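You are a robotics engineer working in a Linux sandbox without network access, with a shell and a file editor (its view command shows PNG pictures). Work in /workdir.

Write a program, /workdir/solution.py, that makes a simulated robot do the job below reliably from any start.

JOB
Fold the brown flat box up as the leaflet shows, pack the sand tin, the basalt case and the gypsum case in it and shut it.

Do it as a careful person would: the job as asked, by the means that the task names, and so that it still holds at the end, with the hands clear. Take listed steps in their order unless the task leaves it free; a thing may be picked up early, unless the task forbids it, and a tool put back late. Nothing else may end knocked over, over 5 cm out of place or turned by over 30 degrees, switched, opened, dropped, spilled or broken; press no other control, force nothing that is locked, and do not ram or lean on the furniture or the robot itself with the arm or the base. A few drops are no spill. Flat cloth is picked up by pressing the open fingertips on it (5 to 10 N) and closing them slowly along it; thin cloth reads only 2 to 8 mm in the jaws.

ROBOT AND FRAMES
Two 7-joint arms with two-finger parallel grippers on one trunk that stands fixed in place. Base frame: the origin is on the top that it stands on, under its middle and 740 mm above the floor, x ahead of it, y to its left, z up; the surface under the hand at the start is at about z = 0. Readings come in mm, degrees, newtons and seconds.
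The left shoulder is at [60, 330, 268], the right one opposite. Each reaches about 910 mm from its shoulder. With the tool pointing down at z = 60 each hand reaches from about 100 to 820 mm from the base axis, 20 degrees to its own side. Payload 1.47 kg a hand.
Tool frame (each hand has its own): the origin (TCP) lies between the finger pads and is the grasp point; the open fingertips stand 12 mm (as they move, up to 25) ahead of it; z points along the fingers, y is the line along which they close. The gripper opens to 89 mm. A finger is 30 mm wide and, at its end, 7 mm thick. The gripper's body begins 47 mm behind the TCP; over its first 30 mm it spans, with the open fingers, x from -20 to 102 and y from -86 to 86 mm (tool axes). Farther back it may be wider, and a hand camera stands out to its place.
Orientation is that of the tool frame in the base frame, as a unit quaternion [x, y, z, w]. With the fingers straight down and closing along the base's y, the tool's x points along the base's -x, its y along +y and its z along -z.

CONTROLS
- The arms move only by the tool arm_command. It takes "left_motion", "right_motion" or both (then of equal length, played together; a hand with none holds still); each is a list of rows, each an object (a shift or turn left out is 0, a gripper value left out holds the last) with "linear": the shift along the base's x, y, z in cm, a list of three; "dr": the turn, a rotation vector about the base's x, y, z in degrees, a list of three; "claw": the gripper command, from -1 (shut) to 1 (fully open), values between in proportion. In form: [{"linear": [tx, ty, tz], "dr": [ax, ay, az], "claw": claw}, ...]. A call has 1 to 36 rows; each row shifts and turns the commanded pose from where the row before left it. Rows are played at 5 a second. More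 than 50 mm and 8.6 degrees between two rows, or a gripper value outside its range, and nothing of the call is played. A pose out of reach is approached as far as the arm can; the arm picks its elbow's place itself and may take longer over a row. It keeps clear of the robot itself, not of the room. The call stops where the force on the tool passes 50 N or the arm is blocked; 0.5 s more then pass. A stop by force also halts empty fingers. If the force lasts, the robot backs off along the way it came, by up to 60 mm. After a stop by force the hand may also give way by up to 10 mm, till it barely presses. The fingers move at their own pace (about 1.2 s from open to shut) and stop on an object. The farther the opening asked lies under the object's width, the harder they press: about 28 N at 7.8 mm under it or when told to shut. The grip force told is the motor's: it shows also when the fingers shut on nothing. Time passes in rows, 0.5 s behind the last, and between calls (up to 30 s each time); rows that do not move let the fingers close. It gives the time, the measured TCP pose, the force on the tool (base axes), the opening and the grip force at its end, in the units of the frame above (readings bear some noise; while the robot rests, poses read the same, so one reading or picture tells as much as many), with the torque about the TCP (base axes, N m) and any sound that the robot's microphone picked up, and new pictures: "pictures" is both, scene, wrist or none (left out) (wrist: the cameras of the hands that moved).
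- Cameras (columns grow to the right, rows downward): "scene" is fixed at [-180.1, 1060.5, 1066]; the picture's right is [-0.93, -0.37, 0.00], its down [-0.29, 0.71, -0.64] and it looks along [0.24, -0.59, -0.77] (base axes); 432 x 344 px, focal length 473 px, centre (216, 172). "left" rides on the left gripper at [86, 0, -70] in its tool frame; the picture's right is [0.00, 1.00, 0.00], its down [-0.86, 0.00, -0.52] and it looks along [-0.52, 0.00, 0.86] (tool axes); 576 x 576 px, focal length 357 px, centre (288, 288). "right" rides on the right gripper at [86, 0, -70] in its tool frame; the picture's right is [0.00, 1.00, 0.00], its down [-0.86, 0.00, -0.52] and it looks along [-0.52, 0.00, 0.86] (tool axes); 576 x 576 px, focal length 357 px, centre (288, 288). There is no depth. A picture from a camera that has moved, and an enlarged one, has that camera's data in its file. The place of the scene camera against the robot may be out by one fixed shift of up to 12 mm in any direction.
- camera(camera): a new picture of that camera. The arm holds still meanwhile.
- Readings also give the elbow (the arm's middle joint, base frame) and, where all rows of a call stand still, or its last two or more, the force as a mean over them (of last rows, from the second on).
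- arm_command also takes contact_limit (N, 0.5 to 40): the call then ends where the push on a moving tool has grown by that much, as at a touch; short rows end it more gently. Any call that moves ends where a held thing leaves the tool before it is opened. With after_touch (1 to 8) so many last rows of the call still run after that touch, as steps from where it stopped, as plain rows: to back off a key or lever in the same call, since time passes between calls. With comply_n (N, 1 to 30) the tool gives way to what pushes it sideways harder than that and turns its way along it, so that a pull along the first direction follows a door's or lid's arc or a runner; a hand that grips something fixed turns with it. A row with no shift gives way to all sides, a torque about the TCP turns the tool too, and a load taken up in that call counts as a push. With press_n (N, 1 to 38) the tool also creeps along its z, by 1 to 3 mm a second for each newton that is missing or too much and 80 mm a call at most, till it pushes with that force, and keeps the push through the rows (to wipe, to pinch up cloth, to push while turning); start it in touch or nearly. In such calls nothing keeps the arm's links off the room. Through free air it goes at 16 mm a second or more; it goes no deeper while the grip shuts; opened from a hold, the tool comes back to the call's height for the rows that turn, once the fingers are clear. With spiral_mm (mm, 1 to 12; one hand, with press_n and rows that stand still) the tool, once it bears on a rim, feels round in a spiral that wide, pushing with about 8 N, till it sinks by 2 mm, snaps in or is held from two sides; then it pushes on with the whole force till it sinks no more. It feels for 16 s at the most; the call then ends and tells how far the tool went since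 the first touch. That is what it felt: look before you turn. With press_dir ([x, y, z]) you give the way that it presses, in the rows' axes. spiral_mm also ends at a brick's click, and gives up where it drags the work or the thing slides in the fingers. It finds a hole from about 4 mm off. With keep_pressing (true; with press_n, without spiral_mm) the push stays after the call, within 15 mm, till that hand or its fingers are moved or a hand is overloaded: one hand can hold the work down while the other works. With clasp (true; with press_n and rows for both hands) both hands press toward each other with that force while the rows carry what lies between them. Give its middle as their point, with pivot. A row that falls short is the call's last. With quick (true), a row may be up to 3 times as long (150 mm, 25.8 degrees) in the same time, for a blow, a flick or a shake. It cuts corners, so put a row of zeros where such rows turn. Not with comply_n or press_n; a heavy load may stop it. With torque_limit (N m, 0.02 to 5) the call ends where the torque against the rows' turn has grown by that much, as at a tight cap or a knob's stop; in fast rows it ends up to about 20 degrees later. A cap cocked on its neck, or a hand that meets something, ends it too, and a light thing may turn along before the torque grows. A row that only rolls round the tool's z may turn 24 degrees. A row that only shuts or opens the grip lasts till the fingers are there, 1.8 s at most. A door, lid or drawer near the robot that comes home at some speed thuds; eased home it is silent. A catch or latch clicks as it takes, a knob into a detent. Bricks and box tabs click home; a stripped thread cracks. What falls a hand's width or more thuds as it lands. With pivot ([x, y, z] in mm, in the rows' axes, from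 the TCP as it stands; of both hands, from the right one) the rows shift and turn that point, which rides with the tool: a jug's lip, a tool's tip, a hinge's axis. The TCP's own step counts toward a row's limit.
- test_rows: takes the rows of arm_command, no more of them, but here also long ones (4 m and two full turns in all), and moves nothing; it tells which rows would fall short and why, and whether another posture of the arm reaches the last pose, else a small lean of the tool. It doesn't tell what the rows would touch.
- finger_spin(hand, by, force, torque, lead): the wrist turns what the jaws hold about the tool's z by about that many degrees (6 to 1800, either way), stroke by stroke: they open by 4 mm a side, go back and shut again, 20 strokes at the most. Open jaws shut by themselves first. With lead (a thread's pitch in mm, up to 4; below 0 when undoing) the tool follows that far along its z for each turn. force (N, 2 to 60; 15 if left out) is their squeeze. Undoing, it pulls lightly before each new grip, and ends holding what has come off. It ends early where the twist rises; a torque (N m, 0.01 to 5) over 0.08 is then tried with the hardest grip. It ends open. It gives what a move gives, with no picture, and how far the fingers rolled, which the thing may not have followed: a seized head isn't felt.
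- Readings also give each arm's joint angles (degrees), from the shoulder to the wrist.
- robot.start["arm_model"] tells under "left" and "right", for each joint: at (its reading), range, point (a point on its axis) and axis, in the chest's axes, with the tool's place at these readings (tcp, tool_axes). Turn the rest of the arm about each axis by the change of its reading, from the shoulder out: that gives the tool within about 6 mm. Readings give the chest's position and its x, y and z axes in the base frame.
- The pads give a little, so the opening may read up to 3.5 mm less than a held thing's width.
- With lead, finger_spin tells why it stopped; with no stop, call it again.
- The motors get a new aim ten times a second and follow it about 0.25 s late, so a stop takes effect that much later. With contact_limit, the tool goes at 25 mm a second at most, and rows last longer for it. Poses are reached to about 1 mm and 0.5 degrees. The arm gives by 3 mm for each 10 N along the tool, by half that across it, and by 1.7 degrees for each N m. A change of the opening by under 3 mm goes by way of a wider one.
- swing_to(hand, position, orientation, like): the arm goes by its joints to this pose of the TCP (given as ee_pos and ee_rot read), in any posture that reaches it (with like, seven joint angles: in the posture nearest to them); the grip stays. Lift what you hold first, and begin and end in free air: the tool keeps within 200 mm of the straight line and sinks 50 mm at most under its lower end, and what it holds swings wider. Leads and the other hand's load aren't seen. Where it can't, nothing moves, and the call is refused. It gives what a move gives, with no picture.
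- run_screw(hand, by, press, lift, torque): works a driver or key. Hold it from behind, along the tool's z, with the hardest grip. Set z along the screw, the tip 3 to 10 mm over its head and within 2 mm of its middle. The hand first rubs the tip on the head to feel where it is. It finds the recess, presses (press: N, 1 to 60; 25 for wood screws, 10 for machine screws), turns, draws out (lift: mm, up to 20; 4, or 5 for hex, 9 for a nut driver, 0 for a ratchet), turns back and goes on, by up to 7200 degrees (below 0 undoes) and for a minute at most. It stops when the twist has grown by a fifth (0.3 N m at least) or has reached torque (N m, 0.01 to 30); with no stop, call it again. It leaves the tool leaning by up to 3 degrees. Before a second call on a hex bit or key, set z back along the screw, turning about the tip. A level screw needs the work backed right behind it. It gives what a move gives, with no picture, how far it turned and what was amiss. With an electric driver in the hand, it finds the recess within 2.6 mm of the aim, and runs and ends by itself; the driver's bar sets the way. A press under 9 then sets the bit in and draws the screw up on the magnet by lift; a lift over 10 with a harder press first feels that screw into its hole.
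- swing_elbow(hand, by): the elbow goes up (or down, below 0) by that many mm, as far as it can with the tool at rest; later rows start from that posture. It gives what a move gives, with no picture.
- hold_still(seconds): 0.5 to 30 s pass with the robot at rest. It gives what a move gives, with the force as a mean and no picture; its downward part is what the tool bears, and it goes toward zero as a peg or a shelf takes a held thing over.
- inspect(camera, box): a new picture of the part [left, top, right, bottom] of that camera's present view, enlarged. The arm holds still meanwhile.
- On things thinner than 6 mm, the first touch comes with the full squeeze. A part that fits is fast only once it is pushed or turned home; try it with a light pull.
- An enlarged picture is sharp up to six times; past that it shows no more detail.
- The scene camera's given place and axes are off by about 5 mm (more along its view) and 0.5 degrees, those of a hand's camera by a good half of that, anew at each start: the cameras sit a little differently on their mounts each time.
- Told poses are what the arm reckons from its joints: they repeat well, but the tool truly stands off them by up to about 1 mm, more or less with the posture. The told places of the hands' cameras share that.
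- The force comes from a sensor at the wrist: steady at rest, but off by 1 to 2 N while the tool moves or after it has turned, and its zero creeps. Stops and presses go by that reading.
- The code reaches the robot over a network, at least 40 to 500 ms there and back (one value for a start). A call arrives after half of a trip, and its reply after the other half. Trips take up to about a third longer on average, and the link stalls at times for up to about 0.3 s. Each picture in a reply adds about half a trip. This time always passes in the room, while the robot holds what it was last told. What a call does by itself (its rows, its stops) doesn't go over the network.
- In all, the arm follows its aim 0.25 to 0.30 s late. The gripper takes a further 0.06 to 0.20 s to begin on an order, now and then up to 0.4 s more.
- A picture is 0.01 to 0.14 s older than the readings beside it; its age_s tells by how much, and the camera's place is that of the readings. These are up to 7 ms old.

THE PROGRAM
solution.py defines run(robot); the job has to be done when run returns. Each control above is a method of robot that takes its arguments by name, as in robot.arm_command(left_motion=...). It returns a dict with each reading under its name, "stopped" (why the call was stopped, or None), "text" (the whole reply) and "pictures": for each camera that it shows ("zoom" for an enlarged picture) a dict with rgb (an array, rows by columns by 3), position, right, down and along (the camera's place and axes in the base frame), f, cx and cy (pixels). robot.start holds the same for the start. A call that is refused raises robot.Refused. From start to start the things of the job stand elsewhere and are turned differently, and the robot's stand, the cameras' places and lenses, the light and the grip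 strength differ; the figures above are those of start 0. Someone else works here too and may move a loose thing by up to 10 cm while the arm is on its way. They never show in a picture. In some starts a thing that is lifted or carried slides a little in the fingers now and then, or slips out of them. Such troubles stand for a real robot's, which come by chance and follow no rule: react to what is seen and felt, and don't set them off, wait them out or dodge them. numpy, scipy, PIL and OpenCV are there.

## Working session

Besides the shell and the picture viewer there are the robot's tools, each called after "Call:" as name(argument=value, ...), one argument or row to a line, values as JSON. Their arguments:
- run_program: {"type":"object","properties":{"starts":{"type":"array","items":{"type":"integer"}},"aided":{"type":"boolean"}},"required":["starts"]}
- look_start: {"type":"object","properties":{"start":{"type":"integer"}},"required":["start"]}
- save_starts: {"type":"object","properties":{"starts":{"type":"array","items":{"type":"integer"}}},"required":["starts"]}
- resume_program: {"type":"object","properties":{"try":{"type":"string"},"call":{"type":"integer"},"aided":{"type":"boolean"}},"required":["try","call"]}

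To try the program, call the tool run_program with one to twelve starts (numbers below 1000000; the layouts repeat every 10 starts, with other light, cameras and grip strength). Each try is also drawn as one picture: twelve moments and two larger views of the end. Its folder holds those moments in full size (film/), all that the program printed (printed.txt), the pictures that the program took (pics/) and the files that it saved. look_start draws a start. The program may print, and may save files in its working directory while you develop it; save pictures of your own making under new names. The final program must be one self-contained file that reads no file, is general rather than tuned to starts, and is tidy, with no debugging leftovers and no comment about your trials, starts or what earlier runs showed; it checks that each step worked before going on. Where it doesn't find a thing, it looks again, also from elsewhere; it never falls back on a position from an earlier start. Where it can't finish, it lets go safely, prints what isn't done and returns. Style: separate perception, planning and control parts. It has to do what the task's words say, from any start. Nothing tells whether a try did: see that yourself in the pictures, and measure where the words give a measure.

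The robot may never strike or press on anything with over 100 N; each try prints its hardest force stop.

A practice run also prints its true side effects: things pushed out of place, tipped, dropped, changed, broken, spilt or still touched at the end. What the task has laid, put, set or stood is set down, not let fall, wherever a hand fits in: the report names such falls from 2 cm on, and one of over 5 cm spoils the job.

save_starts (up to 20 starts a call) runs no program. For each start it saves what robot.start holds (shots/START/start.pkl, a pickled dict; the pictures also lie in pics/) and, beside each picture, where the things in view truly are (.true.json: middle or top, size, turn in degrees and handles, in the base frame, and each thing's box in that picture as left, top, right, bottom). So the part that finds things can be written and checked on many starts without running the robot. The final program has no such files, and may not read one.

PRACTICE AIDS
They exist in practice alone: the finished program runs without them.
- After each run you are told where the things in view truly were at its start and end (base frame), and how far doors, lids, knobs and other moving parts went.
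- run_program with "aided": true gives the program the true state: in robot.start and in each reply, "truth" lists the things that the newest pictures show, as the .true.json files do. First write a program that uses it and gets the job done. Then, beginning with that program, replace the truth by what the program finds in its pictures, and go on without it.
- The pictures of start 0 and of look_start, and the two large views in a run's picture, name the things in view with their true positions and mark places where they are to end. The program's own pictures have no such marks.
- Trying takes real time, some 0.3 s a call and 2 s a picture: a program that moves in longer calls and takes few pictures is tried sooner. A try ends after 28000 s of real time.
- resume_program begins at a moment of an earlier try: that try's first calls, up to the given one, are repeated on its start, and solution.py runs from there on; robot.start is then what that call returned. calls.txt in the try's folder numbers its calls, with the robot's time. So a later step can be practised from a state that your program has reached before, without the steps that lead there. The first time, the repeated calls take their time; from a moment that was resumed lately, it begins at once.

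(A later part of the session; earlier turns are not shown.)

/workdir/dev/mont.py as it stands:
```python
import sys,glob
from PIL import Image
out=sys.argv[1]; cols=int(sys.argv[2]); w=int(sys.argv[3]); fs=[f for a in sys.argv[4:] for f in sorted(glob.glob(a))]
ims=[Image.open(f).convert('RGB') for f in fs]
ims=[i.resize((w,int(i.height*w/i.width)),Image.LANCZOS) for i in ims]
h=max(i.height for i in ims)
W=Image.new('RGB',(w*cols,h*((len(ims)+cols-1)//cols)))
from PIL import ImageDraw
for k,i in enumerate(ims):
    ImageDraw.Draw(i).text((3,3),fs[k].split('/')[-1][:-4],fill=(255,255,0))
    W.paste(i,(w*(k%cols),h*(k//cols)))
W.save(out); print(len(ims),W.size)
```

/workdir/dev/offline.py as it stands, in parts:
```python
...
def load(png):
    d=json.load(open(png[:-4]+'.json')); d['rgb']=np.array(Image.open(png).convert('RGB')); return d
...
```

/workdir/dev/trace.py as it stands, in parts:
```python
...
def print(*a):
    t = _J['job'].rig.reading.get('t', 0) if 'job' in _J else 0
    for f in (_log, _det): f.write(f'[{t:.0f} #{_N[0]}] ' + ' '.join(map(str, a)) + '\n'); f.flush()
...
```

```bash
cd /workdir && cat dev/rep.py dev/offline.py dev/fake.py; cat dev/sub.py; ls runs | tail -15; cut -c1-260 runs/052_start120/log.txt
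```

```text
"""compact report of runs: rep.py 052 [-v start]"""
import sys,glob,re
for d in sorted(glob.glob(f'/workdir/runs/{sys.argv[1]}*'),key=lambda d:d[-1]):
    L=open(d+'/log.txt').read().split('\n'); out=d.split('/')[-1]+': '; errs=[]; ag=[]; felt=[]
    for l in L:
        m=re.match(r'\[(\d+) #(\d+)\] +(.*)',l)
        if not m:
            out+=l[-100:]; continue
        t,c,x=m.groups()
        if x.startswith(('look','SURVEY')):
            a=float(re.search(r'agree (\S+)',x)[1]); ag.append(a); e=re.search(r'err (\S+)',x)
            if e: errs.append(eval(e[1]))
            for n,p,q in re.findall(r'(\w+)=(-?\d+)\((-?\d+)\)',x):
                if abs(int(p)-int(q))>5 and not (n=='BW' and int(q)==0): out+=f'<{n}={p}({q})#{c}> '
        elif x.startswith('FOLD'): out+=''.join(w[0] for w in x.split(' [')[0].split()[1:-1] if w not in('the','and','it','its','with','in'))+' '
        elif x.startswith(('DRAG','CARRY','PICK')): out+=x[0]+' '
        elif x.startswith('felt'): felt.append(eval(x[5:]))
        elif 'click' in x: out+='click'*x.count('click')+' '
        elif x.startswith(('SET_','leaflet')) or 'a pose is out of reach' in x: pass
        else: out+=f'\n    [{t} #{c}] '+re.sub(r'out of reach, approached as far as the arm can: row \d+|NOTE arm_command| \(1 is at the shoulder\)|; the commanded pose.*| \(the readings are from after the stop\)','',x)[:130]+' | '
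    import numpy as np
    print(out,'\n    agree',min(ag,default=0),'err',errs and np.abs(errs).max(0),'felt',felt and (np.min(felt,0),np.max(felt,0)).__repr__().replace('array','').replace(' ',''))
import glob,json,pickle,time,sys,os
from PIL import Image
src=''.join(open(f).read() for f in sorted(glob.glob('/workdir/src/*.py')))
open('/tmp/sol.py','w').write(src); sys.path.insert(0,'/tmp')
from sol import *
np.set_printoptions(suppress=True,linewidth=200,precision=1)
START=pickle.load(open('/workdir/shots/2/start.pkl','rb'))
ARMS={h:Arm(h,START) for h in HANDS}
CAM=np.array([[0,1,0],[-.857,0,-.515],[-.515,0,.857]]).T
def load(png):
    d=json.load(open(png[:-4]+'.json')); d['rgb']=np.array(Image.open(png).convert('RGB')); return d
def tcp(d):
    A=np.stack([d['right'],d['down'],d['along']],1)@CAM.T
    return np.array(d['position'])-A@[86,0,-70],A
def views_of(run,gap=89,sel=None,mounts=None):
    out=[]
    for f in sorted(glob.glob(f'/workdir/runs/{run}/pics/*t.png')):
        if sel and not sel(int(os.path.basename(f).split('_')[0])): continue
        h='left' if f.endswith('left.png') else 'right'; d=load(f)
        balls=[MAST_BALLS]+[a.column for a in ARMS.values()]
        for k in HANDS:
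            g=f.replace(h,k)
            if os.path.exists(g):
                p,A=tcp(load(g)); b=np.c_[ARMS[k].balls(p[None],A[None],gap)[0][0],BALL_RADII]
                balls.append(b[:len(ARM_RADII)] if k==h else b)
        v=View(d,h,gap,np.concatenate(balls),mounts[h] if mounts else np.zeros(6)); v.file=f; out.append(v)
    return out
def truth(s):
    T={}
    for k in (s%10,s%10+10):
        for x in glob.glob(f'/workdir/shots/{k}/pics/*.true.json'):
            d=json.load(open(x))
            for t in (d if isinstance(d,list) else d.get('things',d)): T.setdefault(t['name'],t)
    return T
def draw(view,box,reach=4,scale=1.5):
    im=np.clip(view.rgb*190,0,255).astype(np.uint8); im[~view.clear]//=2
    im=cv2.resize(im,None,fx=scale,fy=scale); c=Contour(view,box,reach)
    fr=box.frames()
    for n,o in OUTLINES.items():
        cv2.polylines(im,[np.rint(((view.project(o@fr[n][0].T+fr[n][1])+.5)*scale-.5)*8).astype(np.int32)],True,(0,0,255),1,cv2.LINE_AA,3)
    for p,m in zip(c.seen,c.misses(box)): cv2.circle(im,tuple(int(x) for x in np.rint((p+.5)*scale-.5)),1,(0,255,0) if abs(m)<1 else (255,0,0),-1)
    return im
def sheet(ims,cols=3,out='/workdir/pics/m.png'):
    ims=ims+[ims[0]*0]*(-len(ims)%cols)
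    Image.fromarray(np.vstack([np.hstack(ims[i:i+cols]) for i in range(0,len(ims),cols)])).save(out)
from t2 import *
import sol
class Fake:
    class Refused(Exception): pass
    def __init__(s,k):
        s.start=pickle.load(open(f'/workdir/shots/{k}/start.pkl','rb')); s.r={k:v for k,v in s.start.items() if k!='pictures'}; s.r['text']=''; s.calls=0
    def hold_still(s,seconds): s.r=dict(s.r,t=s.r['t']+seconds); return s.r
    def swing_to(s,hand,like,**k): s.r=dict(s.r); s.r[hand+'_joint angles']=like; return s.r
    def arm_command(s,**k):
        r=s.r=dict(s.r); s.calls+=1
        for h in HANDS:
            for row in k.get(h+'_motion',[]):
                assert norm(np.array(row['linear']))<=5 and norm(np.array(row.get('dr',[0])))<=8.6
                r[h+'_ee_pos']=np.add(r[h+'_ee_pos'],np.multiply(row['linear'],10)); R=Rotation.from_rotvec(row.get('dr',[0,0,0]),degrees=True)*Rotation.from_quat(r[h+'_ee_rot']); r[h+'_ee_rot']=R.as_quat()
                if 'claw' in row: r[h+'_finger_gap']=(row['claw']+1)*44.5
                q=ARMS[h].posture(Pose(r[h+'_ee_pos'],R.as_matrix())); o=r[h+'_joint angles'][6]; q[6]=o+wrap(q[6]-o); r[h+'_joint angles']=q
                if abs(q[6])>176: print('J7',h,q[6],end=' ')
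        r['t']+=.2*max(len(k.get(h+'_motion',[])) for h in HANDS)+.8
        return r
def survey(o):
    o.look_round(); R=make_room(S); o.room.leaflet,o.room.table=R.leaflet,R.table; o.box=Box(Place(*LAY[S][0]),FLAT); o.samples=dict(zip(SAMPLES,(Place(*p) for p in LAY[S][1:4])))
    for h,w in LOOKS: o.views_from(viewpoints(o.room,o.box,h,w))
def look(o,out):
    o.views_from(viewpoints(o.room,o.box)); o.box=Box(Place(*(o.box.place.array+rng.normal(size=3)*[1.5,1.5,.4])),o.box.angles)
rng=np.random.default_rng(0)
Observer.survey=survey; Observer.look=look; Observer.views=lambda *a:[]; Observer.confirm_box=lambda *a:None; Observer.confirm_sample=lambda o,n,h:o.samples[n]
Folding.lift_edge=lambda w,peg,*a:peg; Folding.lock_inner_wall=lambda w,h:w.move(Pose(vec(0,-93,HOVER),down(h),0)); Handwork.grip_wall=lambda w,g:w.move(g.opened(0))
def wrapm(c,n,f):
    g=getattr(c,n)
    def h(w,*a): f(w,*a); return g(w,*a)
    setattr(c,n,h)
say=lambda *a:print(*a,end=' ',flush=True)
W=[0]; Handwork.gap=lambda w:W[0]
wrapm(Handwork,'pick_up',lambda w,g,width:(W.__setitem__(0,width),say(f'pick({w.hand[0]},{width},{np.degrees(np.arccos(min(1,-g.axes[2,2]))):.0f})')))
wrapm(Handwork,'set_down',lambda w,g,width:say(f'put({w.place.x:.0f},{w.place.y:.0f})'))
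wrapm(Folding,'perform',lambda w:say(short(w.step)))
for n in ('drag','carry'): wrapm(Handwork,n,lambda w,g,r,n=n:say(f'{n.upper()}({r[-1][0]:.0f},{r[-1][1]:.0f},{r[-1][2]:.0f})'))
Job.MOST_SETBACKS=1
for S in map(int,sys.argv[1:]):
    t0=time.time(); say(f'L{S}:'); f=Fake(S); run(f); print('   t',round(f.r['t']),'calls',f.calls,'cpu',round(time.time()-t0))
def sub(f,a,b):
    import glob
    f=glob.glob(f'/workdir/src/{f}*.py')[0] if not f.endswith('.py') else f
    s=open(f).read(); assert s.count(a)==1,(f,a,s.count(a)); open(f,'w').write(s.replace(a,b))
050_start8
050_start9
051_start0
051_start1
051_start8
052_start120
052_start121
052_start122
052_start123
052_start124
052_start125
052_start126
052_start127
052_start128
052_start129
[77 #49] SURVEY [268,304,173] agree 0.99 err [-1.1,1.0,0.0]
[77 #49]  leaflet ('[-0.86,0.01,0.51]', '[-342,598,-65,528,270]') table [625,60,795,395] {'san': '[100,551,5]', 'bas': '[302,535,82]', 'gyp': '[-2,477,40]'}
[112 #53] PICK_UP l [302,535,82] 48 lean 0
[122 #59] SET_DOWN l [300,600,90] 48 lean 0
[138 #68] look [268,303,173] agree 1.00 err [-1.3,0.3,0.0]
[168 #73] DRAG r [0,80] -> [239,82,173]
[200 #84] look [236,111,177] agree 1.00 err [-0.8,0.9,0.2]
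[234 #91] DRAG l [0,80] -> [216,-88,177]
[262 #100] look [217,-74,179] agree 1.00 err [-0.8,0.4,-0.2]
[288 #105] FOLD raise the left side l [-162,0] h 180 helper [58,0] h 135
[307 #114]   felt [-0.4,-0.9]
[347 #124] look [215,-74,179] agree 0.91 err [-1.1,1.4,-0.2] LS=88(88) LFE=-13(-13) LBE=-13(-13)
[368 #131] FOLD raise the right side r [162,35] h 0 helper [-58,30] h 45
[406 #152] Setback: the edge of the right side does not come up
[435 #164] look [211,-68,180] agree 0.94 err [-1.6,1.2,0.1] RS=0(2)
[448 #170] FOLD raise the right side l [162,35] h 0 helper [-58,60] h 90
[467 #179]   felt [-1.5,-0.8]
[514 #191] look [213,-68,179] agree 0.90 err [-0.8,1.2,-0.3] RS=88(87) RFE=-13(-12) RBE=-13(-12)
[539 #200] FOLD fold the left front ear in l [-126,-106] h 0 helper [0,60] h 0
[581 #215] look [212,-68,179] agree 0.97 err [-1.1,1.0,0.1] LFE=89(87)
[593 #220] FOLD fold the left back ear in r [-126,107] h 180 helper [50,0] h 0
[626 #233] look [212,-68,179] agree 0.98 err [-1.3,1.3,-0.1] LBE=89(87)
[635 #237] CARRY l [92,0] -> [264,0,180]
[654 #247] look [262,0,180] agree 0.94 err [-1.8,1.8,-0.1]
[667 #253] FOLD fold the right front ear in l [126,-106] h 0 helper [-50,0] h 90
[701 #267] look [262,-1,180] agree 0.98 err [-0.7,1.4,-0.2] RFE=89(88)
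[719 #274] FOLD fold the right back ear in r [126,107] h 0 helper [-50,0] h 90
[759 #289] look [262,0,180] agree 0.98 err [-0.6,1.7,-0.0] RBE=89(88)
[773 #296] FOLD roll the front wall over and lock it l [0,-218] h -90 helper [0,66] h 0
[792 #305]   felt [-0.1,-0.4]
[828 #318]   NOTE arm_command heard: click, click
[848 #326] look [262,-1,180] agree 0.99 err [-0.3,0.7,-0.1] FW=90(90) WT=85(81) IW=95(98) LFE=89(90) RFE=89(90)
[856 #329] CARRY l [92,0] -> [264,125,188]
[873 #338] look [263,125,188] agree 0.99 err [-1.3,1.1,-0.1] RS=91(90)
[890 #346] FOLD raise the left wing l [-149,250] h 180 helper [58,250] h 0
[909 #355]   felt [1.3,-0.7]
[936 #367] look [259,124,188] agree 0.99 err [-1.1,1.2,-0.3] LW=64(63)
[954 #373] FOLD raise the right wing r [149,215] h 0 helper [-58,220] h 45
[974 #382]   felt [-0.9,-0.4]
[1004 #394] look [259,124,188] agree 0.98 err [-1.4,0.5,-0.2] RW=64(62)
[1015 #399] FOLD raise the lid's flap r [0,390] h 90 helper [0,170] h 0
[1034 #408]   felt [0.4,-0.3]
[1078 #419] look [258,125,188] agree 0.99 err [-0.7,1.1,-0.2] F=94(92)
[1086 #425] FOLD raise the back wall and the lid r [0,328] h 180 helper [-60,-93] h 180
[1161 #448] look [259,125,188] agree 0.98 err [-0.4,0.2,-0.1] BW=40(41) L=17(16) F=89(87)
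[1170 #453] PICK_UP l [100,551,0] 53 lean 0
[1185 #463] SET_DOWN l [253,161,353] 53 lean 0
[1196 #471] look [259,125,188] agree 0.98 err [-0.4,0.4,-0.1]
[1203 #475] PICK_UP l [299,600,90] 48 lean 0
[1218 #485] SET_DOWN l [225,82,368] 48 lean 0
[1229 #493] look [258,126,188] agree 0.98 err [-0.6,0.5,-0.1]
[1240 #498] PICK_UP l [-1,476,42] 48 lean 28
[1250 #504] SET_DOWN l [25,575,45] 48 lean 28
[1264 #513] look [258,126,188] agree 0.98 err [-0.7,0.8,-0.1]
[1272 #518] PICK_UP l [25,576,45] 48 lean 0
[1290 #529] SET_DOWN l [303,94,368] 48 lean 0
[1301 #537] look [259,125,188] agree 0.97 err [-0.1,0.5,-0.2]
[1313 #543] FOLD lower the lid with its wings inside r [137,194] h 0 helper [-137,194] h 0
[1360 #555] look [262,116,190] agree 0.97 err [-0.9,0.2,-0.2] BW=84(84) L=67(66) F=101(87) LS=91(89) LBE=89(89) LW=103(87) RW=104(87)
[1365 #559] FOLD shut the lid with its flap inside r [0,-1] h 90 helper [-50,-105] h -90
[1402 #572] look [262,116,190] agree 0.98 err [-0.7,0.1,-0.3] BW=92(90) L=84(91) F=102(92) LW=87(88) RBE=89(90) RW=87(88)
[1406 #576] FOLD shut the lid with its flap inside r [0,23] h 90 helper [-50,-105] h -90
[1443 #589] look [263,117,190] agree 1.00 err [-1.5,0.6,-0.1] L=89(92)
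[1443 #589] END [] cpu 227
```

```bash
cd /workdir && for s in 121 125 126; do echo "== $s"; grep -v "felt\|^\[.*look .*agree 0.9.*\]$\|agree 1.00 err [^ ]*$" runs/052_start$s/log.txt | cut -c1-210 | tail -32; done
```

```text
== 121
[84 #51] SURVEY [97,165,4] agree 0.99 err [0.0,-2.2,0.2]
[84 #51]  leaflet None table [310,375,745,450] {'san': '[21,-117,1]', 'bas': '[232,-154,60]', 'gyp': '[120,-151,87]'}
[127 #55] PICK_UP r [22,-117,5] 53 lean 0
[132 #58] Setback: the fingers have no proper hold on the sample
[231 #112] PICK_UP r [-59,-68,2] 53 lean 28
[245 #120] SET_DOWN r [-125,-100,315] 53 lean 28
[252 #124] Setback: the hands find no free way
[264 #129] Setback: the hands find no free way
[275 #134] Setback: the hands find no free way
[287 #139] Setback: the hands find no free way
[299 #144] END ['raise the left side', 'raise the right side', 'fold the left front ear in', 'fold the left back ear in', 'fold the right front ear in', 'fold the right back ear in', 'roll the front wall over a
== 125
[68 #50]  leaflet ('[-0.86,0.07,0.5]', '[-280,525,422,44,270]') table [795,60,400,790] {'san': '[197,149,0]', 'bas': '[345,206,100]', 'gyp': '[327,106,52]'}
[107 #54] PICK_UP l [196,151,0] 53 lean 0
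[119 #61] SET_DOWN l [550,250,0] 53 lean 0
[119 #62]   NOTE arm_command stopped in row 4 (left hand): the force on the tool passed its limit at 50 N (the readings are from after the stop); the commanded pose is now the measured one
[121 #62] Setback: stopped in row 4 (left hand): the force on the tool passed its limit at 50 N (the readings are from after the stop); the commanded pose is now the measured one
[211 #114] PICK_UP l [345,205,99] 48 lean 0
[216 #117] Setback: the fingers have no proper hold on the sample
[253 #131] PICK_UP l [332,301,98] 48 lean 0
[260 #136]   NOTE arm_command stopped in row 10 (left hand): the force on the tool passed its limit at 64 N (the readings are from after the stop); the commanded pose is now the measured one
[262 #136] Setback: stopped in row 10 (left hand): the force on the tool passed its limit at 64 N (the readings are from after the stop); the commanded pose is now the measured one
[263 #138]   NOTE arm_command stopped in row 2 (left hand): the force on the tool changed by as much as was asked; the commanded pose now lies on the row's line, as far along as the tool got
[341 #188] PICK_UP l [326,106,52] 48 lean 0
[348 #193]   NOTE arm_command stopped in row 9 (left hand): the force on the tool passed its limit at 50 N (the readings are from after the stop); the commanded pose is now the measured one
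[350 #193] Setback: stopped in row 9 (left hand): the force on the tool passed its limit at 50 N (the readings are from after the stop); the commanded pose is now the measured one
[351 #195]   NOTE arm_command stopped in row 4 (left hand): the force on the tool changed by as much as was asked; the commanded pose now lies on the row's line, as far along as the tool got
[428 #246] DRAG l [0,80] -> [178,91,172]
[472 #259] DRAG l [0,80] -> [180,125,171]
[515 #275] FOLD raise the left side r [-162,-35] h 180 helper [58,0] h 0
[582 #296] look [183,103,172] agree 0.94 err [-0.8,0.6,-0.4] LS=88(88) LFE=-13(-13) LBE=-13(-13)
[593 #301] CARRY l [-92,0] -> [228,125,164]
[635 #320] FOLD raise the right side l [162,65] h 0 helper [-58,60] h 45
[672 #341] Setback: the edge of the right side does not come up
[681 #346] END ['raise the right side', 'fold the left front ear in', 'fold the left back ear in', 'fold the right front ear in', 'fold the right back ear in', 'roll the front wall over and lock it', 'raise the
== 126
[80 #51] SURVEY [212,-211,182] agree 0.99 err [1.2,0.1,0.1]
[80 #51]  leaflet ('[-0.86,-0.02,0.51]', '[-314,566,318,115,270]') table [630,65,395,800] {'san': '[124,69,0]', 'bas': '[247,238,124]', 'gyp': '[256,54,83]'}
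[125 #58] PICK_UP r [124,72,3] 53 lean 0
[142 #65] SET_DOWN r [0,200,180] 53 lean 0
[150 #70]   NOTE arm_command stopped in row 24 (left hand): the force on the tool passed its limit at 50 N (the readings are from after the stop); the commanded pose is now the measured one
[158 #70] Setback: stopped in row 24 (left hand): the force on the tool passed its limit at 50 N (the readings are from after the stop); the commanded pose is now the measured one
[165 #76]   NOTE arm_command stopped in row 4 (left hand): the force on the tool passed its limit at 50 N (the readings are from after the stop); the commanded pose is now the measured one
[167 #76] Setback: stopped in row 4 (left hand): the force on the tool passed its limit at 50 N (the readings are from after the stop); the commanded pose is now the measured one
[174 #82]   NOTE arm_command stopped in row 4 (left hand): the force on the tool passed its limit at 50 N (the readings are from after the stop); the commanded pose is now the measured one
[175 #82] Setback: stopped in row 4 (left hand): the force on the tool passed its limit at 50 N (the readings are from after the stop); the commanded pose is now the measured one
[182 #88]   NOTE arm_command stopped in row 4 (left hand): the force on the tool passed its limit at 50 N (the readings are from after the stop); the commanded pose is now the measured one
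[184 #88] Setback: stopped in row 4 (left hand): the force on the tool passed its limit at 50 N (the readings are from after the stop); the commanded pose is now the measured one
[223 #103] PICK_UP l [258,54,83] 48 lean 0
[239 #110] SET_DOWN l [525,225,90] 48 lean 0
[276 #122] DRAG l [-40,80] -> [120,-150,182]
[281 #125]   NOTE arm_command left hand out of reach, approached as far as the arm can: row 31 (row 31: the arm would meet the other arm; short by 3.0 mm and 0.0 degrees)
[288 #125] Setback: a pose is out of reach
[291 #128]   NOTE arm_command left hand out of reach, approached as far as the arm can: row 2 (row 2: the arm would meet the other arm; short by 6.0 mm and 0.0 degrees)
[295 #130] END ['raise the left side', 'raise the right side', 'fold the left front ear in', 'fold the left back ear in', 'fold the right front ear in', 'fold the right back ear in', 'roll the front wall over a
```

```bash
cd /workdir && ls runs/052_start125 runs/052_start125/film; cat dev/t2.py | head -40; python3 -c "
import pickle
s=pickle.load(open('shots/0/start.pkl','rb'));print(s['arm_model']['left']);print(s['text'][:1500])"
```

```text
runs/052_start125:
calls.txt
detail.txt
film
film.png
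log.txt
pics
printed.txt
solution.py
state.jsonl

runs/052_start125/film:
00_0s.png
01_22s.png
02_51s.png
03_112s.png
04_140s.png
05_167s.png
06_250s.png
07_301s.png
08_377s.png
09_472s.png
10_568s.png
11_681s.png
from offline import *
LAY={0:((269,303,173),(100,551,0),(302,534,-99),(-1,476,-138),(515,279,-91),(630,65,795,395)),
1:((97,167,4),(22,-116,0),(232,-152,60),(121,-150,87),(-222,188,93),(310,385,750,440)),
2:((127,-156,176),(253,82,0),(144,137,160),(148,239,36),(420,-145,-85),(630,60,395,795)),
3:((132,162,1),(191,-115,0),(180,-216,-114),(45,-111,-90),(-200,190,90),(328,365,750,440)),
4:((160,-158,-177),(330,105,0),(28,143,-15),(178,167,160),(456,-292,-92),(630,60,395,795)),
5:((163,-128,172),(197,151,0),(345,206,99),(327,106,52),(403,-230,-94),(630,60,395,795)),
6:((211,-211,-178),(123,71,0),(247,237,125),(256,53,83),(470,-92,-89),(630,60,395,795)),
7:((111,-160,-178),(62,203,0),(92,103,75),(172,257,-92),(438,-207,-78),(630,60,395,795)),
8:((246,-167,-179),(15,203,0),(39,102,2),(172,249,-56),(483,-230,-93),(630,60,395,795)),
9:((171,-103,170),(74,223,0),(176,193,-54),(189,303,-170),(476,-150,-89),(630,60,495,695))}
def make_room(s):
    room=Room(START); L=LAY[s]; x,y,a=L[4]; f=vec(cos(a-90),sin(a-90)); c=vec(x,y); al=np.cross(UP,f); n=f*.86+UP*.51; foot=c@f+101
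    room.leaflet=Solid(np.array([n,-f,al,-al,UP]),np.array([foot*.86,200-foot,c@al+222,-c@al+222,270]))
    room.table=Solid(np.array([[1,0,0],[-1,0,0],[0,1,0],[0,-1,0.]]),np.array(L[5],float)); return room
def short(st): return st.kind.split('_')[0][:4]+':'+''.join(w[0] for w in st.panel.split())
if __name__=='__main__':
  for s in map(int,sys.argv[1:]):
    t0=time.time(); room=make_room(s); box=Box(Place(*LAY[s][0]),FLAT); P=Planner(room,box.place.yaw)
    try: legs=P.itinerary(box,steps_left(FLAT))
    except Setback as e:
        print(s,e,[(short(k),int(np.isfinite(v).sum())) for k,v in P.chart.steps.items()]); continue
    t1=time.time(); at=box.place; out=''
    for l in legs:
        if l.place!=at: out+=f'\n   -> {l.place.array}'; at=l.place
        C=Chart(room,l.place.array[None]); c,ch=C.hands(l.step); out+=f' {short(l.step)}({ch[0].hand[0]},{c[0]:.0f},{C.cost(l.step,l.angles)[0]-c[0]:.0f})'
    cl=P.claimed_ground(box,legs); items=dict(zip(SAMPLES,(Place(*p) for p in LAY[s][1:4])))
    for n in items:
        d=cl.query(items[n].array[:2])[0]; out+=f'\n     {n} d={d:.0f}'
        oth={k:p for k,p in items.items() if k!=n}
        sp=P.free_spots(cl,oth.values()); goals=np.concatenate([np.c_[sp,np.full(len(sp),a)] for a in range(0,360,45)])
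        r=P.transfer(SAMPLES[n],items[n],0,goals,0,cKDTree(np.concatenate([p.point(SAMPLES[k].corners) for k,p in oth.items()])))
        if r: out+=f' spots={len(sp)} {r[0]} lean={np.degrees(np.arccos(-r[1].axes[2,2])):.0f} w={r[2]} {r[3].array}'; items[n]=r[3]
        else: out+=' NONE'
    print(s,len(P.chart.places),'%.0f+%.0f s'%(t1-t0,time.time()-t1),out)
{'at': [-42.71, -23.24, 6.81, 120.87, 2.71, 82.25, 143.19], 'range': [[-175.0, 175.0], [-116.0, 118.0], [-175.0, 175.0], [-3.0, 181.0], [-175.0, 175.0], [-95.0, 178.0], [-175.0, 175.0]], 'point': [[60.0, 330.0, 0.0], [60.0, 330.0, 0.0], [-24.9, 251.6, 269.3], [14.5, 279.5, 289.8], [296.7, 486.2, 320.2], [296.7, 486.2, 320.2], [357.5, 531.7, 223.2]], 'axis': [[0.0, 0.0, -1.0], [-0.6783, 0.7348, 0.0], [0.2899, 0.2676, -0.9189], [-0.5935, 0.8035, 0.0468], [-0.7932, -0.5937, 0.1352], [-0.5992, 0.8006, 0.0], [0.0003, 0.0002, 1.0]], 'slides': [False, False, False, False, False, False, False], 'tcp': [357.5, 531.7, 73.4], 'tool_axes': [[-1.0, 0.0, 0.0003], [0.0, 1.0, -0.0002], [-0.0003, -0.0002, -1.0]]}
t: 0.0
left_ee_pos: [357.2, 531.7, 341.4]
left_ee_rot: [0.0, 1.0, 0.0, 0.0]
left_force: [0.0, 0.0, 0.0]
left_moment: [0.0, 0.0, 0.0]
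left_finger_gap: 88.8
left_grasp_force: 0.1
left_joint angles: [-42.7, -23.2, 6.8, 120.9, 2.7, 82.3, 143.2]
left_elbow: [13.9, 279.3, 558.2]
right_ee_pos: [389.7, 39.4, 323.3]
right_ee_rot: [0.001, 1.0, 0.0, 0.001]
right_force: [0.0, 0.0, 0.0]
right_moment: [0.0, 0.0, 0.0]
right_finger_gap: 88.8
right_grasp_force: 0.0
right_joint angles: [44.1, 3.1, 4.3, 97.7, -0.3, 79.2, -131.4]
right_elbow: [105.9, -280.1, 557.9]
chest position: [0.0, 0.1, 268.0]
chest axes: [[1.0, 0.0004, 0.0], [-0.0004, 1.0, 0.0], [0.0, 0.0, 1.0]]
```

```bash
cd /workdir && grep -E "#(5[1-9]|6[0-6]|11[2-9]|12[0-2]|13[0-9]|140|18[6-9]|19[0-7]) " runs/052_start125/detail.txt | cut -c1-200; echo; grep -E "#(5[2-9]|6[0-2]) " runs/052_start121/detail.txt | cut -c1-200; ls runs/052_start125/pics | tr '\n' ' ' | sed 's/[0-9]*_[a-z]*\.json//g; s/[0-9]*_[a-z]*\.true\.json//g' | cut -c1-1200
```

```text
   105 #51 l [197.4,148.0,118.9] F[2,1,2] g88.7 q[34,-48,21,170,19,58,37] | r [238.8,-416.5,318.2] F[0,0,0] g88.7 q[-32,-56,4,142,3,94,124]
   107 #52 swing l q[51,-46,2,171,2,55,51]
   107 #53 l [196.8,148.2,118.6] F[2,1,2] g88.7 q[51,-46,2,171,2,55,52] | r [238.8,-416.5,318.2] F[0,0,1] g88.7 q[-32,-56,4,142,3,94,124]
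   109 #55 l [-0.7,1.0,33.9] F[2,2,2] g74.8 q[50,-29,3,177,3,32,51]
   111 #56 l [-0.5,-0.1,9.4] F[2,1,2] g74.8 q[50,-20,4,178,3,22,51]
   112 #57 l [-0.5,-0.1,4.2] F[2,1,2] g52.7 q[50,-20,4,178,3,22,51]
   114 #58 l [-0.4,0.1,83.0] F[2,1,1] g52.7 q[51,-42,2,174,2,49,52]
   117 #59 l [544.6,247.2,79.3] F[-10,-3,0] g52.7 q[27,14,-18,123,5,42,5] | r [238.9,-416.5,318.2] F[0,0,0] g88.7 q[-32,-56,4,142,3,94,124]
   119 #60 swing l q[10,13,0,124,-1,42,10]
   119 #61 l [544.7,247.3,79.2] F[-13,0,1] g52.7 q[10,13,0,124,-1,42,10] | r [238.8,-416.5,318.3] F[0,0,0] g88.7 q[-32,-56,4,142,3,94,124]
   121 #62 l [-1.4,-0.9,64.4] F[6,0,0] g52.7 q[10,14,0,126,-1,36,10]
   126 #64 l [-1.1,-2.0,4.2] F[-11,0,10] g52.7 q[10,22,0,126,-1,28,10]
   128 #65 l [-1.6,-2.1,4.7] F[-1,0,0] g66.3 q[10,22,0,126,-1,28,10]
   130 #66 l [-2.3,-2.2,108.4] F[0,0,0] g66.3 q[10,10,0,124,-1,44,10]
   210 #112 swing l q[23,-23,1,157,0,46,122]
   211 #113 l [344.5,205.7,118.5] F[-1,0,-1] g88.4 q[23,-23,1,157,0,46,122] | r [299.9,-129.8,408.0] F[0,0,0] g88.7 q[23,-30,11,112,5,97,34]
   213 #115 l [0.1,0.6,32.9] F[0,1,-1] g69.7 q[22,-9,2,161,0,28,123]
   214 #116 l [-0.0,0.2,8.8] F[-1,0,-1] g69.7 q[22,-3,2,161,0,22,123]
   216 #117 l [0.0,0.3,2.8] F[0,1,-1] g38.4 q[22,-3,2,161,0,22,123]
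   219 #119 l [0.0,0.3,4.7] F[-1,1,-1] g52.4 q[22,-3,2,161,0,22,123]
   222 #120 l [0.5,0.4,106.5] F[-1,1,-1] g52.4 q[21,-23,2,157,1,46,122]
   223 #121 r [-324.5,95.0,408.0] F[0,0,1] g88.7 q[23,-30,11,112,5,97,34]
   224 #122 r [-324.8,95.3,387.4] F[0,0,1] g88.7 q[23,-31,11,116,6,94,33]
   253 #130 l [333.1,303.4,118.4] F[0,0,-1] g88.4 q[5,-32,0,163,1,49,103] | r [256.7,-339.7,367.9] F[0,0,1] g88.7 q[-11,-53,4,132,3,101,91]
   254 #132 l [-0.3,-0.0,33.2] F[0,0,-1] g69.7 q[5,-16,1,168,1,28,103]
   256 #133 l [-0.7,-0.3,8.2] F[0,1,-1] g69.7 q[5,-10,1,168,2,21,103]
   258 #134 l [-0.6,0.1,3.4] F[-1,1,-1] g47.9 q[5,-10,1,169,2,21,103]
   260 #135 l [-0.5,0.2,82.2] F[-1,0,-2] g47.9 q[4,-28,2,165,2,43,103]
   262 #136 l [581.0,298.3,79.6] F[-8,0,0] g47.9 q[3,17,1,118,0,43,95] | r [256.7,-339.9,367.9] F[0,0,0] g88.7 q[-11,-53,4,132,3,101,91]
   264 #138 l [580.7,298.5,79.9] F[-4,0,0] g47.9 q[3,17,1,118,0,43,95]
   266 #139 l [575.9,298.7,77.3] F[-9,0,-4] g60.5 q[3,17,1,119,0,42,95]
   268 #140 l [575.4,297.9,126.1] F[-10,0,-5] g60.5 q[3,13,1,116,0,50,95]
   340 #186 swing l q[38,-15,2,150,1,44,91]
   341 #187 l [326.4,106.0,118.0] F[1,0,0] g88.7 q[38,-15,2,150,1,45,91] | r [299.8,-130.2,408.4] F[0,0,1] g88.7 q[23,-30,11,112,6,97,33]
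   342 #189 l [0.2,0.5,32.8] F[0,0,0] g70.0 q[37,-2,3,154,0,28,92]
   344 #190 l [0.2,-0.1,8.0] F[0,0,0] g70.0 q[37,3,3,154,0,23,92]
   346 #191 l [0.2,-0.0,3.2] F[0,0,1] g47.9 q[37,3,3,154,0,23,92]
   348 #192 l [0.4,-0.1,82.1] F[0,0,-1] g47.9 q[37,-12,3,152,1,40,91]
   350 #193 l [567.0,92.4,82.1] F[-2,-1,0] g47.9 q[28,25,-3,105,2,50,71] | r [300.0,-130.3,408.4] F[0,0,1] g88.7 q[23,-30,11,112,6,97,33]
   352 #195 l [566.6,92.8,74.4] F[-2,0,-1] g47.9 q[28,26,-3,105,2,50,71]
   354 #196 l [567.2,93.0,77.4] F[-1,0,0] g61.9 q[28,26,-3,105,2,50,71]
   356 #197 l [566.6,92.9,127.2] F[0,0,0] g61.9 q[28,22,-3,102,1,57,71]

   123 #52 l [253.7,378.2,317.8] F[0,1,0] g88.9 q[7,-57,-11,142,-9,95,40] | r [102.8,78.8,387.1] F[1,0,-2] g88.9 q[106,-12,-19,100,-4,91,-137]
   126 #53 l [253.7,378.2,317.8] F[0,1,0] g88.9 q[7,-57,-11,142,-9,95,40] | r [21.2,-117.9,117.7] F[1,0,-2] g88.9 q[109,-50,-10,172,-9,58,-134]
   127 #54 l [253.7,378.2,317.8] F[0,1,0] g88.9 q[7,-57,-11,142,-9,95,40] | r [20.4,-115.9,117.9] F[1,0,-2] g88.9 q[109,-49,-10,172,-9,57,-134]
   129 #56 r [-1.1,-0.2,33.8] F[1,1,-2] g74.9 q[108,-32,-12,179,-12,33,-136]
   130 #57 r [-0.6,0.7,9.0] F[1,0,-2] g74.9 q[108,-22,-13,180,-13,23,-136]
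   132 #58 r [-0.6,0.7,2.2] F[1,0,-2] g43.9 q[108,-23,-13,180,-13,23,-136]
   135 #60 r [-0.6,0.7,4.5] F[1,0,-2] g58.0 q[108,-23,-13,180,-13,23,-136]
   138 #61 r [-0.5,0.2,109.2] F[1,0,-2] g58.0 q[109,-50,-10,172,-9,58,-137]
   140 #62 l [271.3,474.3,317.8] F[1,1,0] g88.9 q[7,-57,-11,142,-9,95,40]
 000_left.png  000_right.png  000_scene.png  003_left.png  004_right.png  009_left.png  010_right.png  016_left.png  017_right.png  021_left.png  022_right.png  028_left.png  029_right.png  035_left.png  036_right.png  040_left.png  041_right.png  047_left.png  048_right.png  052_left.png  053_right.png  058_left.png  059_right.png  064_left.png  086_left.png  087_right.png  095_left.png  096_right.png  100_left.png  101_right.png  106_left.png  107_right.png  111_left.png  112_right.png  117_left.png  118_right.png  124_left.png  125_right.png  128_left.png  129_right.png  134_left.png  147_left.png  148_right.png  153_left.png  169_left.png  170_right.png  177_left.png  178_right.png  181_left.png  182_right.png  188_left.png  189_right.png  192_left.png  193_right.png  198_left.png  199_right.png  205_left.png  206_right.png  209_left.png  210_right.png  215_left.png  231_left.png  232_right.png  239_left.png  240_right.png  243_left.png  244_right.png  249_left.png  250_right.png  253_left.png  254_right.png  260_left.png  261_right.png  266_left.png  267_right.png  270_left.png  271_right.png  277_left.png  287_left.png  288_right.png  292_left.png  300_left.png  301_right.png
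```

View /workdir/runs/052_start125/film.png

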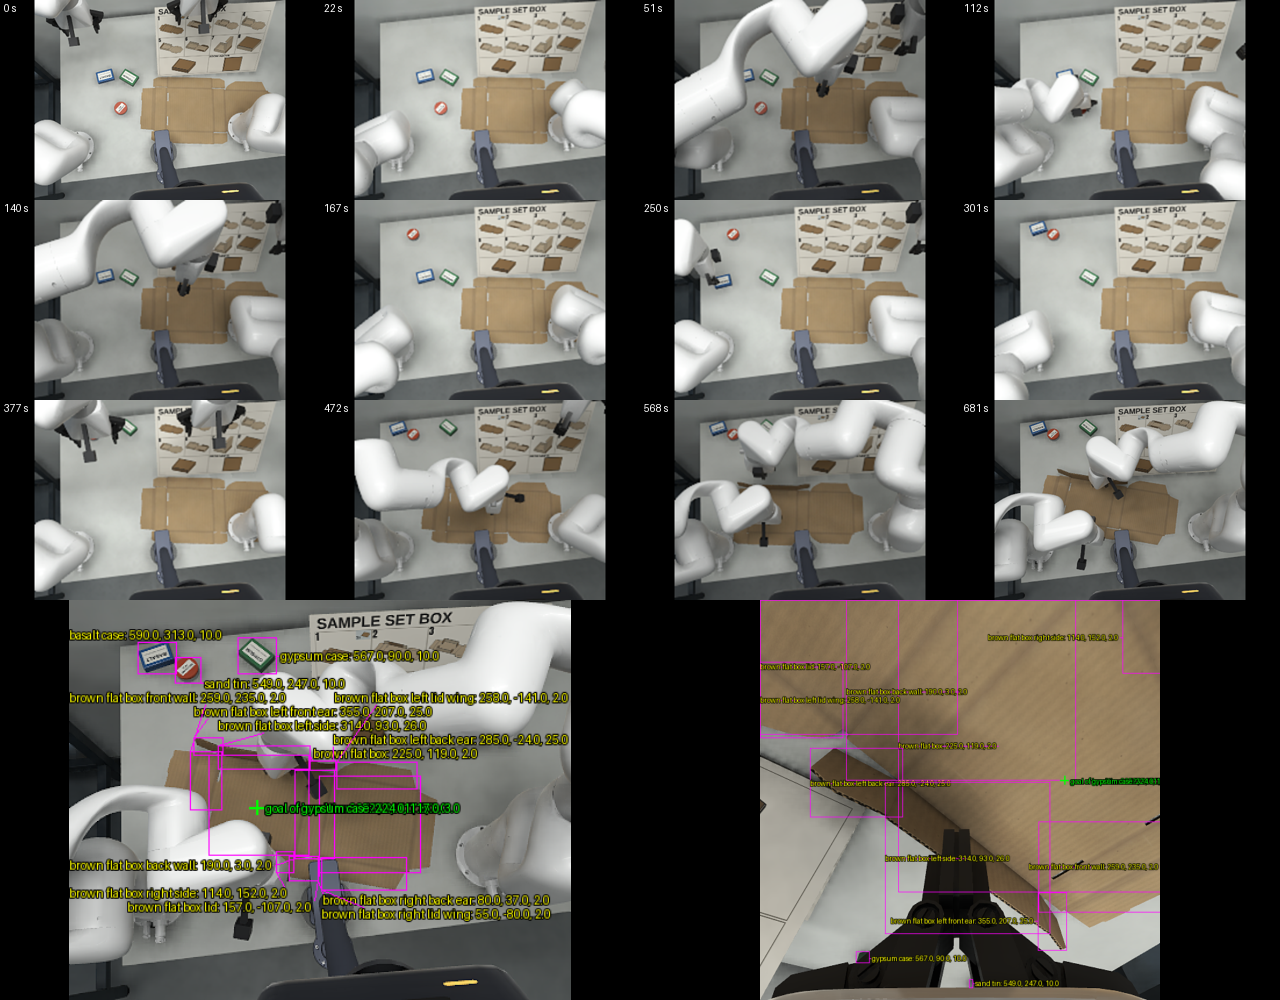

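```bash
cd /workdir && for s in 122 124 126 127 128 129; do echo "== $s"; grep -B2 -A1 -E "NOTE|REFUSED" runs/052_start$s/detail.txt | grep -v "Setback\|^--" | sed 's/out of reach, approached as far as the arm can//; s/ F\[[-0-9,]*\] g[0-9.]*//g; s/(the readings.*//' | cut -c1-190 | head -13; done
```

```text
== 122
   207 #93 l [426.6,231.6,388.6] q[48,-20,-26,106,-9,92,145] | r [148.1,237.5,118.5] q[-46,-42,113,105,55,62,99]
   208 #94 swing l q[14,-18,1,106,0,91,136]
[208 #95]   REFUSED swing_to it found no way there; nothing moved
[208 #96]   REFUSED swing_to it found no way there; nothing moved
   212 #97 swing r q[58,22,23,109,-1,44,134]
   245 #113 r [-0.1,0.3,10.4] q[-87,-1,-2,158,-13,31,-32]
   247 #114 r [-0.4,0.5,92.2] q[-85,-17,-3,155,-10,49,-36]
[247 #115]   NOTE arm_command left hand : row 13 (row 13: the arm would meet the other arm; short by 32.0 mm and 4.0 degrees)
   250 #115 l [159.8,-100.0,369.1] q[38,-8,35,99,4,88,133] | r [261.5,-369.7,367.5] q[-71,-63,24,130,23,110,43]
   255 #119 l [160.3,-99.9,369.1] q[38,-8,35,99,4,88,133]
   256 #120 l [160.1,-99.6,387.8] q[38,-7,36,95,4,91,134]
[256 #121]   NOTE arm_command left hand : row 2 (row 2: the arm would meet the other arm; short by 13.0 mm and 1.0 degrees)
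   258 #121 l [155.9,-101.4,384.7] q[38,-7,36,95,4,90,133] | r [261.5,-370.4,377.9] q[-64,-59,22,128,20,108,49]
== 124
   120 #61 l [499.9,24.6,82.1] q[35,21,0,111,0,48,64] | r [177.0,-488.4,317.9] q[-72,-58,9,142,8,95,76]
[120 #61] SET_DOWN l [500,25,0] 53 lean 0
[120 #62]   NOTE arm_command stopped in row 6 (left hand): the held thing left the tool; the commanded pose is now the measured one
   123 #62 l [1.5,-3.2,19.5] q[34,27,0,113,1,38,64]
[124 #64]   NOTE arm_command stopped in row 6 (left hand): the force on the tool changed by as much as was asked; the commanded pose now lies on the row's line, as far along as the tool got
   126 #64 l [2.4,-4.0,19.3] q[34,27,0,114,1,38,64]
   180 #106 l [299.9,129.8,407.5] q[23,-30,11,112,6,97,34] | r [300.5,-130.4,407.8] q[23,-30,11,112,5,97,33]
   180 #107 l [299.9,130.0,407.7] q[23,-30,11,112,6,97,33] | r [299.7,-130.1,407.7] q[23,-30,11,112,6,97,33]
[180 #110]   NOTE arm_command right hand : row 33 (row 33: the arm would meet the other arm; short by 22.0 mm and 7.0 degrees)
   207 #110 l [250.0,659.5,388.9] q[-19,-21,-32,106,-11,92,51] | r [139.6,93.0,195.8] q[53,-7,26,127,3,59,-43]
   210 #113 l [250.1,659.3,387.6] q[-19,-21,-32,106,-11,92,51]
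   211 #114 r [139.6,93.0,195.7] q[53,-7,26,127,3,59,-43]
[211 #115]   NOTE arm_command right hand : row 2 (row 2: the arm would meet the other arm; short by 6.0 mm and 0.0 degrees)
== 126
   148 #68 r [0.0,-0.0,6.2] q[93,29,3,114,-2,37,-112]
   150 #69 r [-0.2,-0.0,85.3] q[92,20,5,112,-2,48,-112]
[150 #70]   NOTE arm_command stopped in row 24 (left hand): the force on the tool passed its limit at 50 N 
   158 #70 l [573.1,411.7,378.6] q[-39,12,36,77,-7,93,55] | r [305.1,-167.2,250.3] q[51,-38,-14,143,-9,74,-10]
   164 #74 l [572.7,413.0,378.4] q[-39,13,36,77,-7,93,55]
   165 #75 l [572.2,413.0,387.3] q[-38,13,36,75,-8,95,55]
[165 #76]   NOTE arm_command stopped in row 4 (left hand): the force on the tool passed its limit at 50 N 
   167 #76 l [573.6,394.9,388.9] q[-38,12,36,77,-7,93,57] | r [309.7,-179.2,301.8] q[49,-38,-13,135,-8,82,-8]
   173 #80 l [573.5,394.7,389.1] q[-38,12,36,76,-7,93,57]
   174 #81 l [573.5,394.6,388.6] q[-38,12,36,77,-7,93,57]
[174 #82]   NOTE arm_command stopped in row 4 (left hand): the force on the tool passed its limit at 50 N 
   175 #82 l [574.1,381.6,389.3] q[-37,10,36,78,-6,92,58] | r [312.4,-190.4,352.1] q[47,-38,-12,127,-7,90,-7]
   181 #86 l [573.8,381.4,389.6] q[-37,11,36,78,-6,92,59]
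== 127
   68 #43 swing r q[-25,-57,0,147,0,89,8]
   69 #44 l [106.8,-76.5,288.5] q[79,-13,4,119,1,75,120] | r [244.2,-416.6,287.4] q[-25,-56,0,147,0,89,8]
[69 #47]   NOTE arm_command left hand : row 29 (row 29: the arm would meet the other arm; short by 1.0 mm and 5.0 degrees)
   76 #47 l [106.3,-75.9,312.8] q[102,-15,-17,116,-4,78,-77] | r [264.5,-382.7,312.8] q[-52,-59,20,141,17,96,84]
   158 #96 swing r q[-25,-56,0,147,0,89,8]
   159 #97 l [106.2,-75.9,287.8] q[81,-14,2,119,0,74,120] | r [244.0,-414.9,288.0] q[-25,-57,0,147,0,90,8]
[159 #100]   NOTE arm_command the left forearm leant on something, up to 9 N / stopped in row 30 (left hand): the arm was blocked (arm near the robot's body); the commanded pose is now the m
   169 #100 l [106.5,-76.9,312.5] q[-17,-63,58,110,51,106,-130] | r [264.3,-383.9,313.5] q[-52,-59,20,141,17,96,84]
[265 #157] SURVEY [111,-161,182] agree 0.96 err [-0.4,-0.8,0.1] sand [63,197,8] true [62.0, 203.0, 10.0] basa [90,100,75] true [92.0, 103.0, 10.0]
[265 #157]  leaflet ('[-0.84,-0.17,0.52]', '[-241,483,515,-69,270]') table [895,65,395,800] {'san': '[63,197,8]', 'bas': '[90,100,75]', 'gyp': '[171,256,89]'}
[265 #158]   NOTE arm_command right hand : row 24 (row 24: the arm would meet the other arm; short by 11.0 mm and 1.0 degrees)
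   303 #158 l [251.1,658.4,388.1] q[53,-69,-45,100,-55,126,-75] | r [73.0,193.2,119.8] q[44,24,50,112,-23,54,158]
   308 #161 l [250.4,658.8,388.4] q[53,-69,-45,100,-55,126,-76]
== 128
   161 #60 r [0.1,-0.3,83.0] q[91,20,4,112,-2,48,-109]
[166 #62]   NOTE arm_command stopped in row 20 (right hand): the force on the tool changed by as much as was asked; the commanded pose now lies on the row's line, as far along as the tool go
   171 #62 r [16.4,201.2,3.8] q[92,29,2,114,-2,37,-109]
   264 #109 l [300.2,129.8,408.4] q[23,-29,11,112,5,97,34] | r [300.0,-130.5,407.6] q[23,-29,11,112,6,97,33]
   294 #112 l [249.5,659.5,386.9] q[-18,-22,-32,106,-11,92,51] | r [210.4,6.2,262.5] q[44,-22,18,130,7,72,-16]
[294 #113]   NOTE arm_command right hand : row 12 (row 12: the arm would meet the other arm; short by 5.0 mm and 2.0 degrees)
   298 #113 l [249.5,659.5,386.9] q[-18,-22,-32,106,-11,92,51] | r [110.8,136.5,174.2] q[58,3,26,121,-1,56,-78]
[317 #123] look [247,-167,181] agree 1.00 err [0.6,0.9,-0.2]
   346 #124 l [250.1,659.0,388.8] q[-5,-25,-41,106,-16,94,144] | r [286.2,-266.9,323.9] q[9,-48,4,138,3,90,32]
[346 #125]   NOTE arm_command right hand : row 26 (row 26: the arm would meet the other arm; short by 12.0 mm and 4.0 degrees)
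   352 #125 l [250.1,659.1,388.8] q[-5,-25,-41,106,-16,94,144] | r [88.4,111.4,167.6] q[69,-2,17,128,1,54,-89]
   356 #127 r [88.4,111.5,167.6] q[69,-2,17,128,1,54,-89]
[356 #128]   NOTE arm_command right hand : row 1 (row 1: the arm would meet the other arm; short by 4.0 mm and 0.0 degrees)
== 129
   113 #55 l [44.9,85.6,2.9] q[79,26,6,120,-5,34,-102]
   116 #56 l [45.6,85.7,80.0] q[77,17,8,117,-4,46,-104]
[116 #57]   NOTE arm_command left hand : row 2 (row 2: the arm would meet the other arm; short by 36.0 mm and 0.0 degrees)
   117 #57 l [111.3,-179.0,86.0] q[77,16,8,117,-3,47,-104] | r [311.6,-263.4,388.0] q[11,-39,2,122,1,97,128]
   119 #59 l [111.5,-178.5,86.6] q[77,16,8,117,-3,47,-104]
[119 #60]   NOTE arm_command left hand : row 1 (row 1: the arm would meet the other arm; short by 10.0 mm and 0.0 degrees)
   120 #60 l [111.5,-178.5,86.6] q[77,16,8,117,-3,47,-104]
   122 #61 r [311.6,-263.4,388.0] q[11,-39,2,122,1,97,128]
   122 #62 r [311.6,-263.4,388.0] q[11,-39,2,122,1,97,128]
[122 #63]   NOTE arm_command left hand : row 2 (row 2: the arm would meet the other arm; short by 45.0 mm and 0.0 degrees)
   124 #63 l [111.5,-178.5,86.6] q[77,16,8,117,-3,47,-104] | r [311.6,-263.4,388.0] q[11,-39,2,122,1,97,128]
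   126 #65 l [111.5,-178.5,86.6] q[77,16,8,117,-3,47,-104]
[126 #66]   NOTE arm_command left hand : row 1 (row 1: the arm would meet the other arm; short by 10.0 mm and 0.0 degrees)
```

```bash
cd /workdir && grep -l "test_rows" runs/*/calls.txt | head; grep -h REFUSED runs/*/log.txt | sed 's/^\[[^]]*\]//' | sort | uniq -c | sort -rn | head; head -5 runs/052_start125/calls.txt | cut -c1-200; ls *.md notes* dev pics | head -80 | tr '\n' ' '
```

```text
runs/013_start51/calls.txt
      9    REFUSED swing_to it found no way there; nothing moved
1 2.0 s arm_command
2 2.9 s arm_command
3 2.9 s camera
4 3.3 s camera
5 5.2 s arm_command
dev: build.py cdata.py chk.py e1.py e10.py e11.py e12.py e13_clasp.py e14.py e2.py e3.py e4.py e5.py e6.py e7.py e8.py e9.py fake.py fitc.py fits.py fits2.py fits3.py fits4.py last.sh lib0.py mont.py offline.py ops0.py ops1.py orth.py rep.py sub.py t1.py t2.py t3.py t3b.py t4.py t5.py trace.py x0.py  pics: leaf.png m.png ortho.png scenes.png scenes2.png ls: cannot access '*.md': No such file or directory
ls: cannot access 'notes*': No such file or directory
```

```bash
cd /workdir && grep -n -i -B1 -A4 "test_rows" runs/013_start51/solution.py | head -40; grep -i -E "row|reach" runs/013_start51/printed.txt | head -12 | cut -c1-400; grep test_rows runs/013_start51/calls.txt | head -5; cat dev/t3.py | head -30; cat dev/t3b.py | head -40
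```

```text
141-            rows.append({'linear':((w[0]-cur[0])/10).tolist(),'dr':(w[1]*cur[1].inv()).as_rotvec(degrees=True).tolist()}); cur=w
142:        r=robot.test_rows(**{h+'_motion':rows})
143-        print(h,a,b,hd,tag,'|',r['text'].replace('\n',' / '))
144-    for z in (25,60,120,200):
145-        for hd in (0,90,180):
146-            test('right',[250,0,z],[0,0,z],hd)
2 6.1 s test_rows
3 6.3 s test_rows
4 6.5 s test_rows
5 6.7 s test_rows
6 6.9 s test_rows
from offline import *
def frames(h,q):
    m=ARMS[h].model; A=np.eye(3); t=np.zeros(3); P=[];L=[]
    for a,z,p,l in zip(q,m['at'],m['point'],m['axis']):
        P.append(A@p+t); L.append(A@l); A=A@turn(np.multiply(l,a-z)); t=P[-1]-A@p
    return np.array(P)+[0,0,268],np.array(L)
if __name__=='__main__':
  rows=[]
  for f in glob.glob('../runs/050*/data.json'):
    for d in json.load(open(f)):
        h=d['h']; o=other(h); p=np.array(d['p'][h]); A=Rotation.from_quat(d['R'][h]).as_matrix()
        if norm((p-ARMS[o].shoulder)[:2])>260 or d['p'][o][2]<350: continue
        met=any('other arm' in n for n in d['notes'])
        if not met: continue
        b=ARMS[h].balls(p[None],A[None],d['gap'][h])[0][0]; c=ARMS[o].column
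        cl=(distances(b,c[:,:3])-c[:,3]).min(1)-BALL_RADII; k=cl.argmin(); P,L=frames(o,d['q'][o])
        rel=b[k]-ARMS[o].shoulder; az=ARMS[o].sign*d['q'][o][0]
        rows.append((h[0],round(wrap(bearing(rel)-az)),round(p[2]),round(cl[k]),int(k),round(b[k][2]),bool(d['stopped'])))
  print(' '.join(str(r).replace(' ','').replace('False','').replace("'",'') for r in sorted(rows)))
from offline import *
R=[]
for f in glob.glob('../runs/050*/data.json'):
    for d in json.load(open(f)):
        B={h:ARMS[h].balls(np.array(d['p'][h])[None],Rotation.from_quat(d['R'][h]).as_matrix()[None],d['gap'][h])[0][0] for h in HANDS}
        c=min([apart(*B.values())]+[((distances(B[h],ARMS[other(h)].column[:,:3])-66).min(1)-BALL_RADII).min() for h in HANDS])
        if any('other arm' in n for n in d['notes']): R.append((round(c),round(d['q']['left'][2]),round(d['q']['right'][2])))
R=np.array(sorted(R)); print(np.percentile(R[:,0],[5,25,50,75,90,97]),R[-14:].tolist())
```

```bash
cd /workdir && python3 dev/mont.py pics/m.png 4 400 shots/0/pics/*scene.png shots/1/pics/*scene.png shots/2/pics/*scene.png shots/3/pics/*scene.png shots/9/pics/*scene.png shots/11/pics/*scene.png shots/13/pics/*scene.png shots/18/pics/*scene.png shots/20/pics/*scene.png shots/21/pics/*scene.png shots/23/pics/*scene.png shots/28/pics/*scene.png
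```

```text
12 (1600, 954)
```

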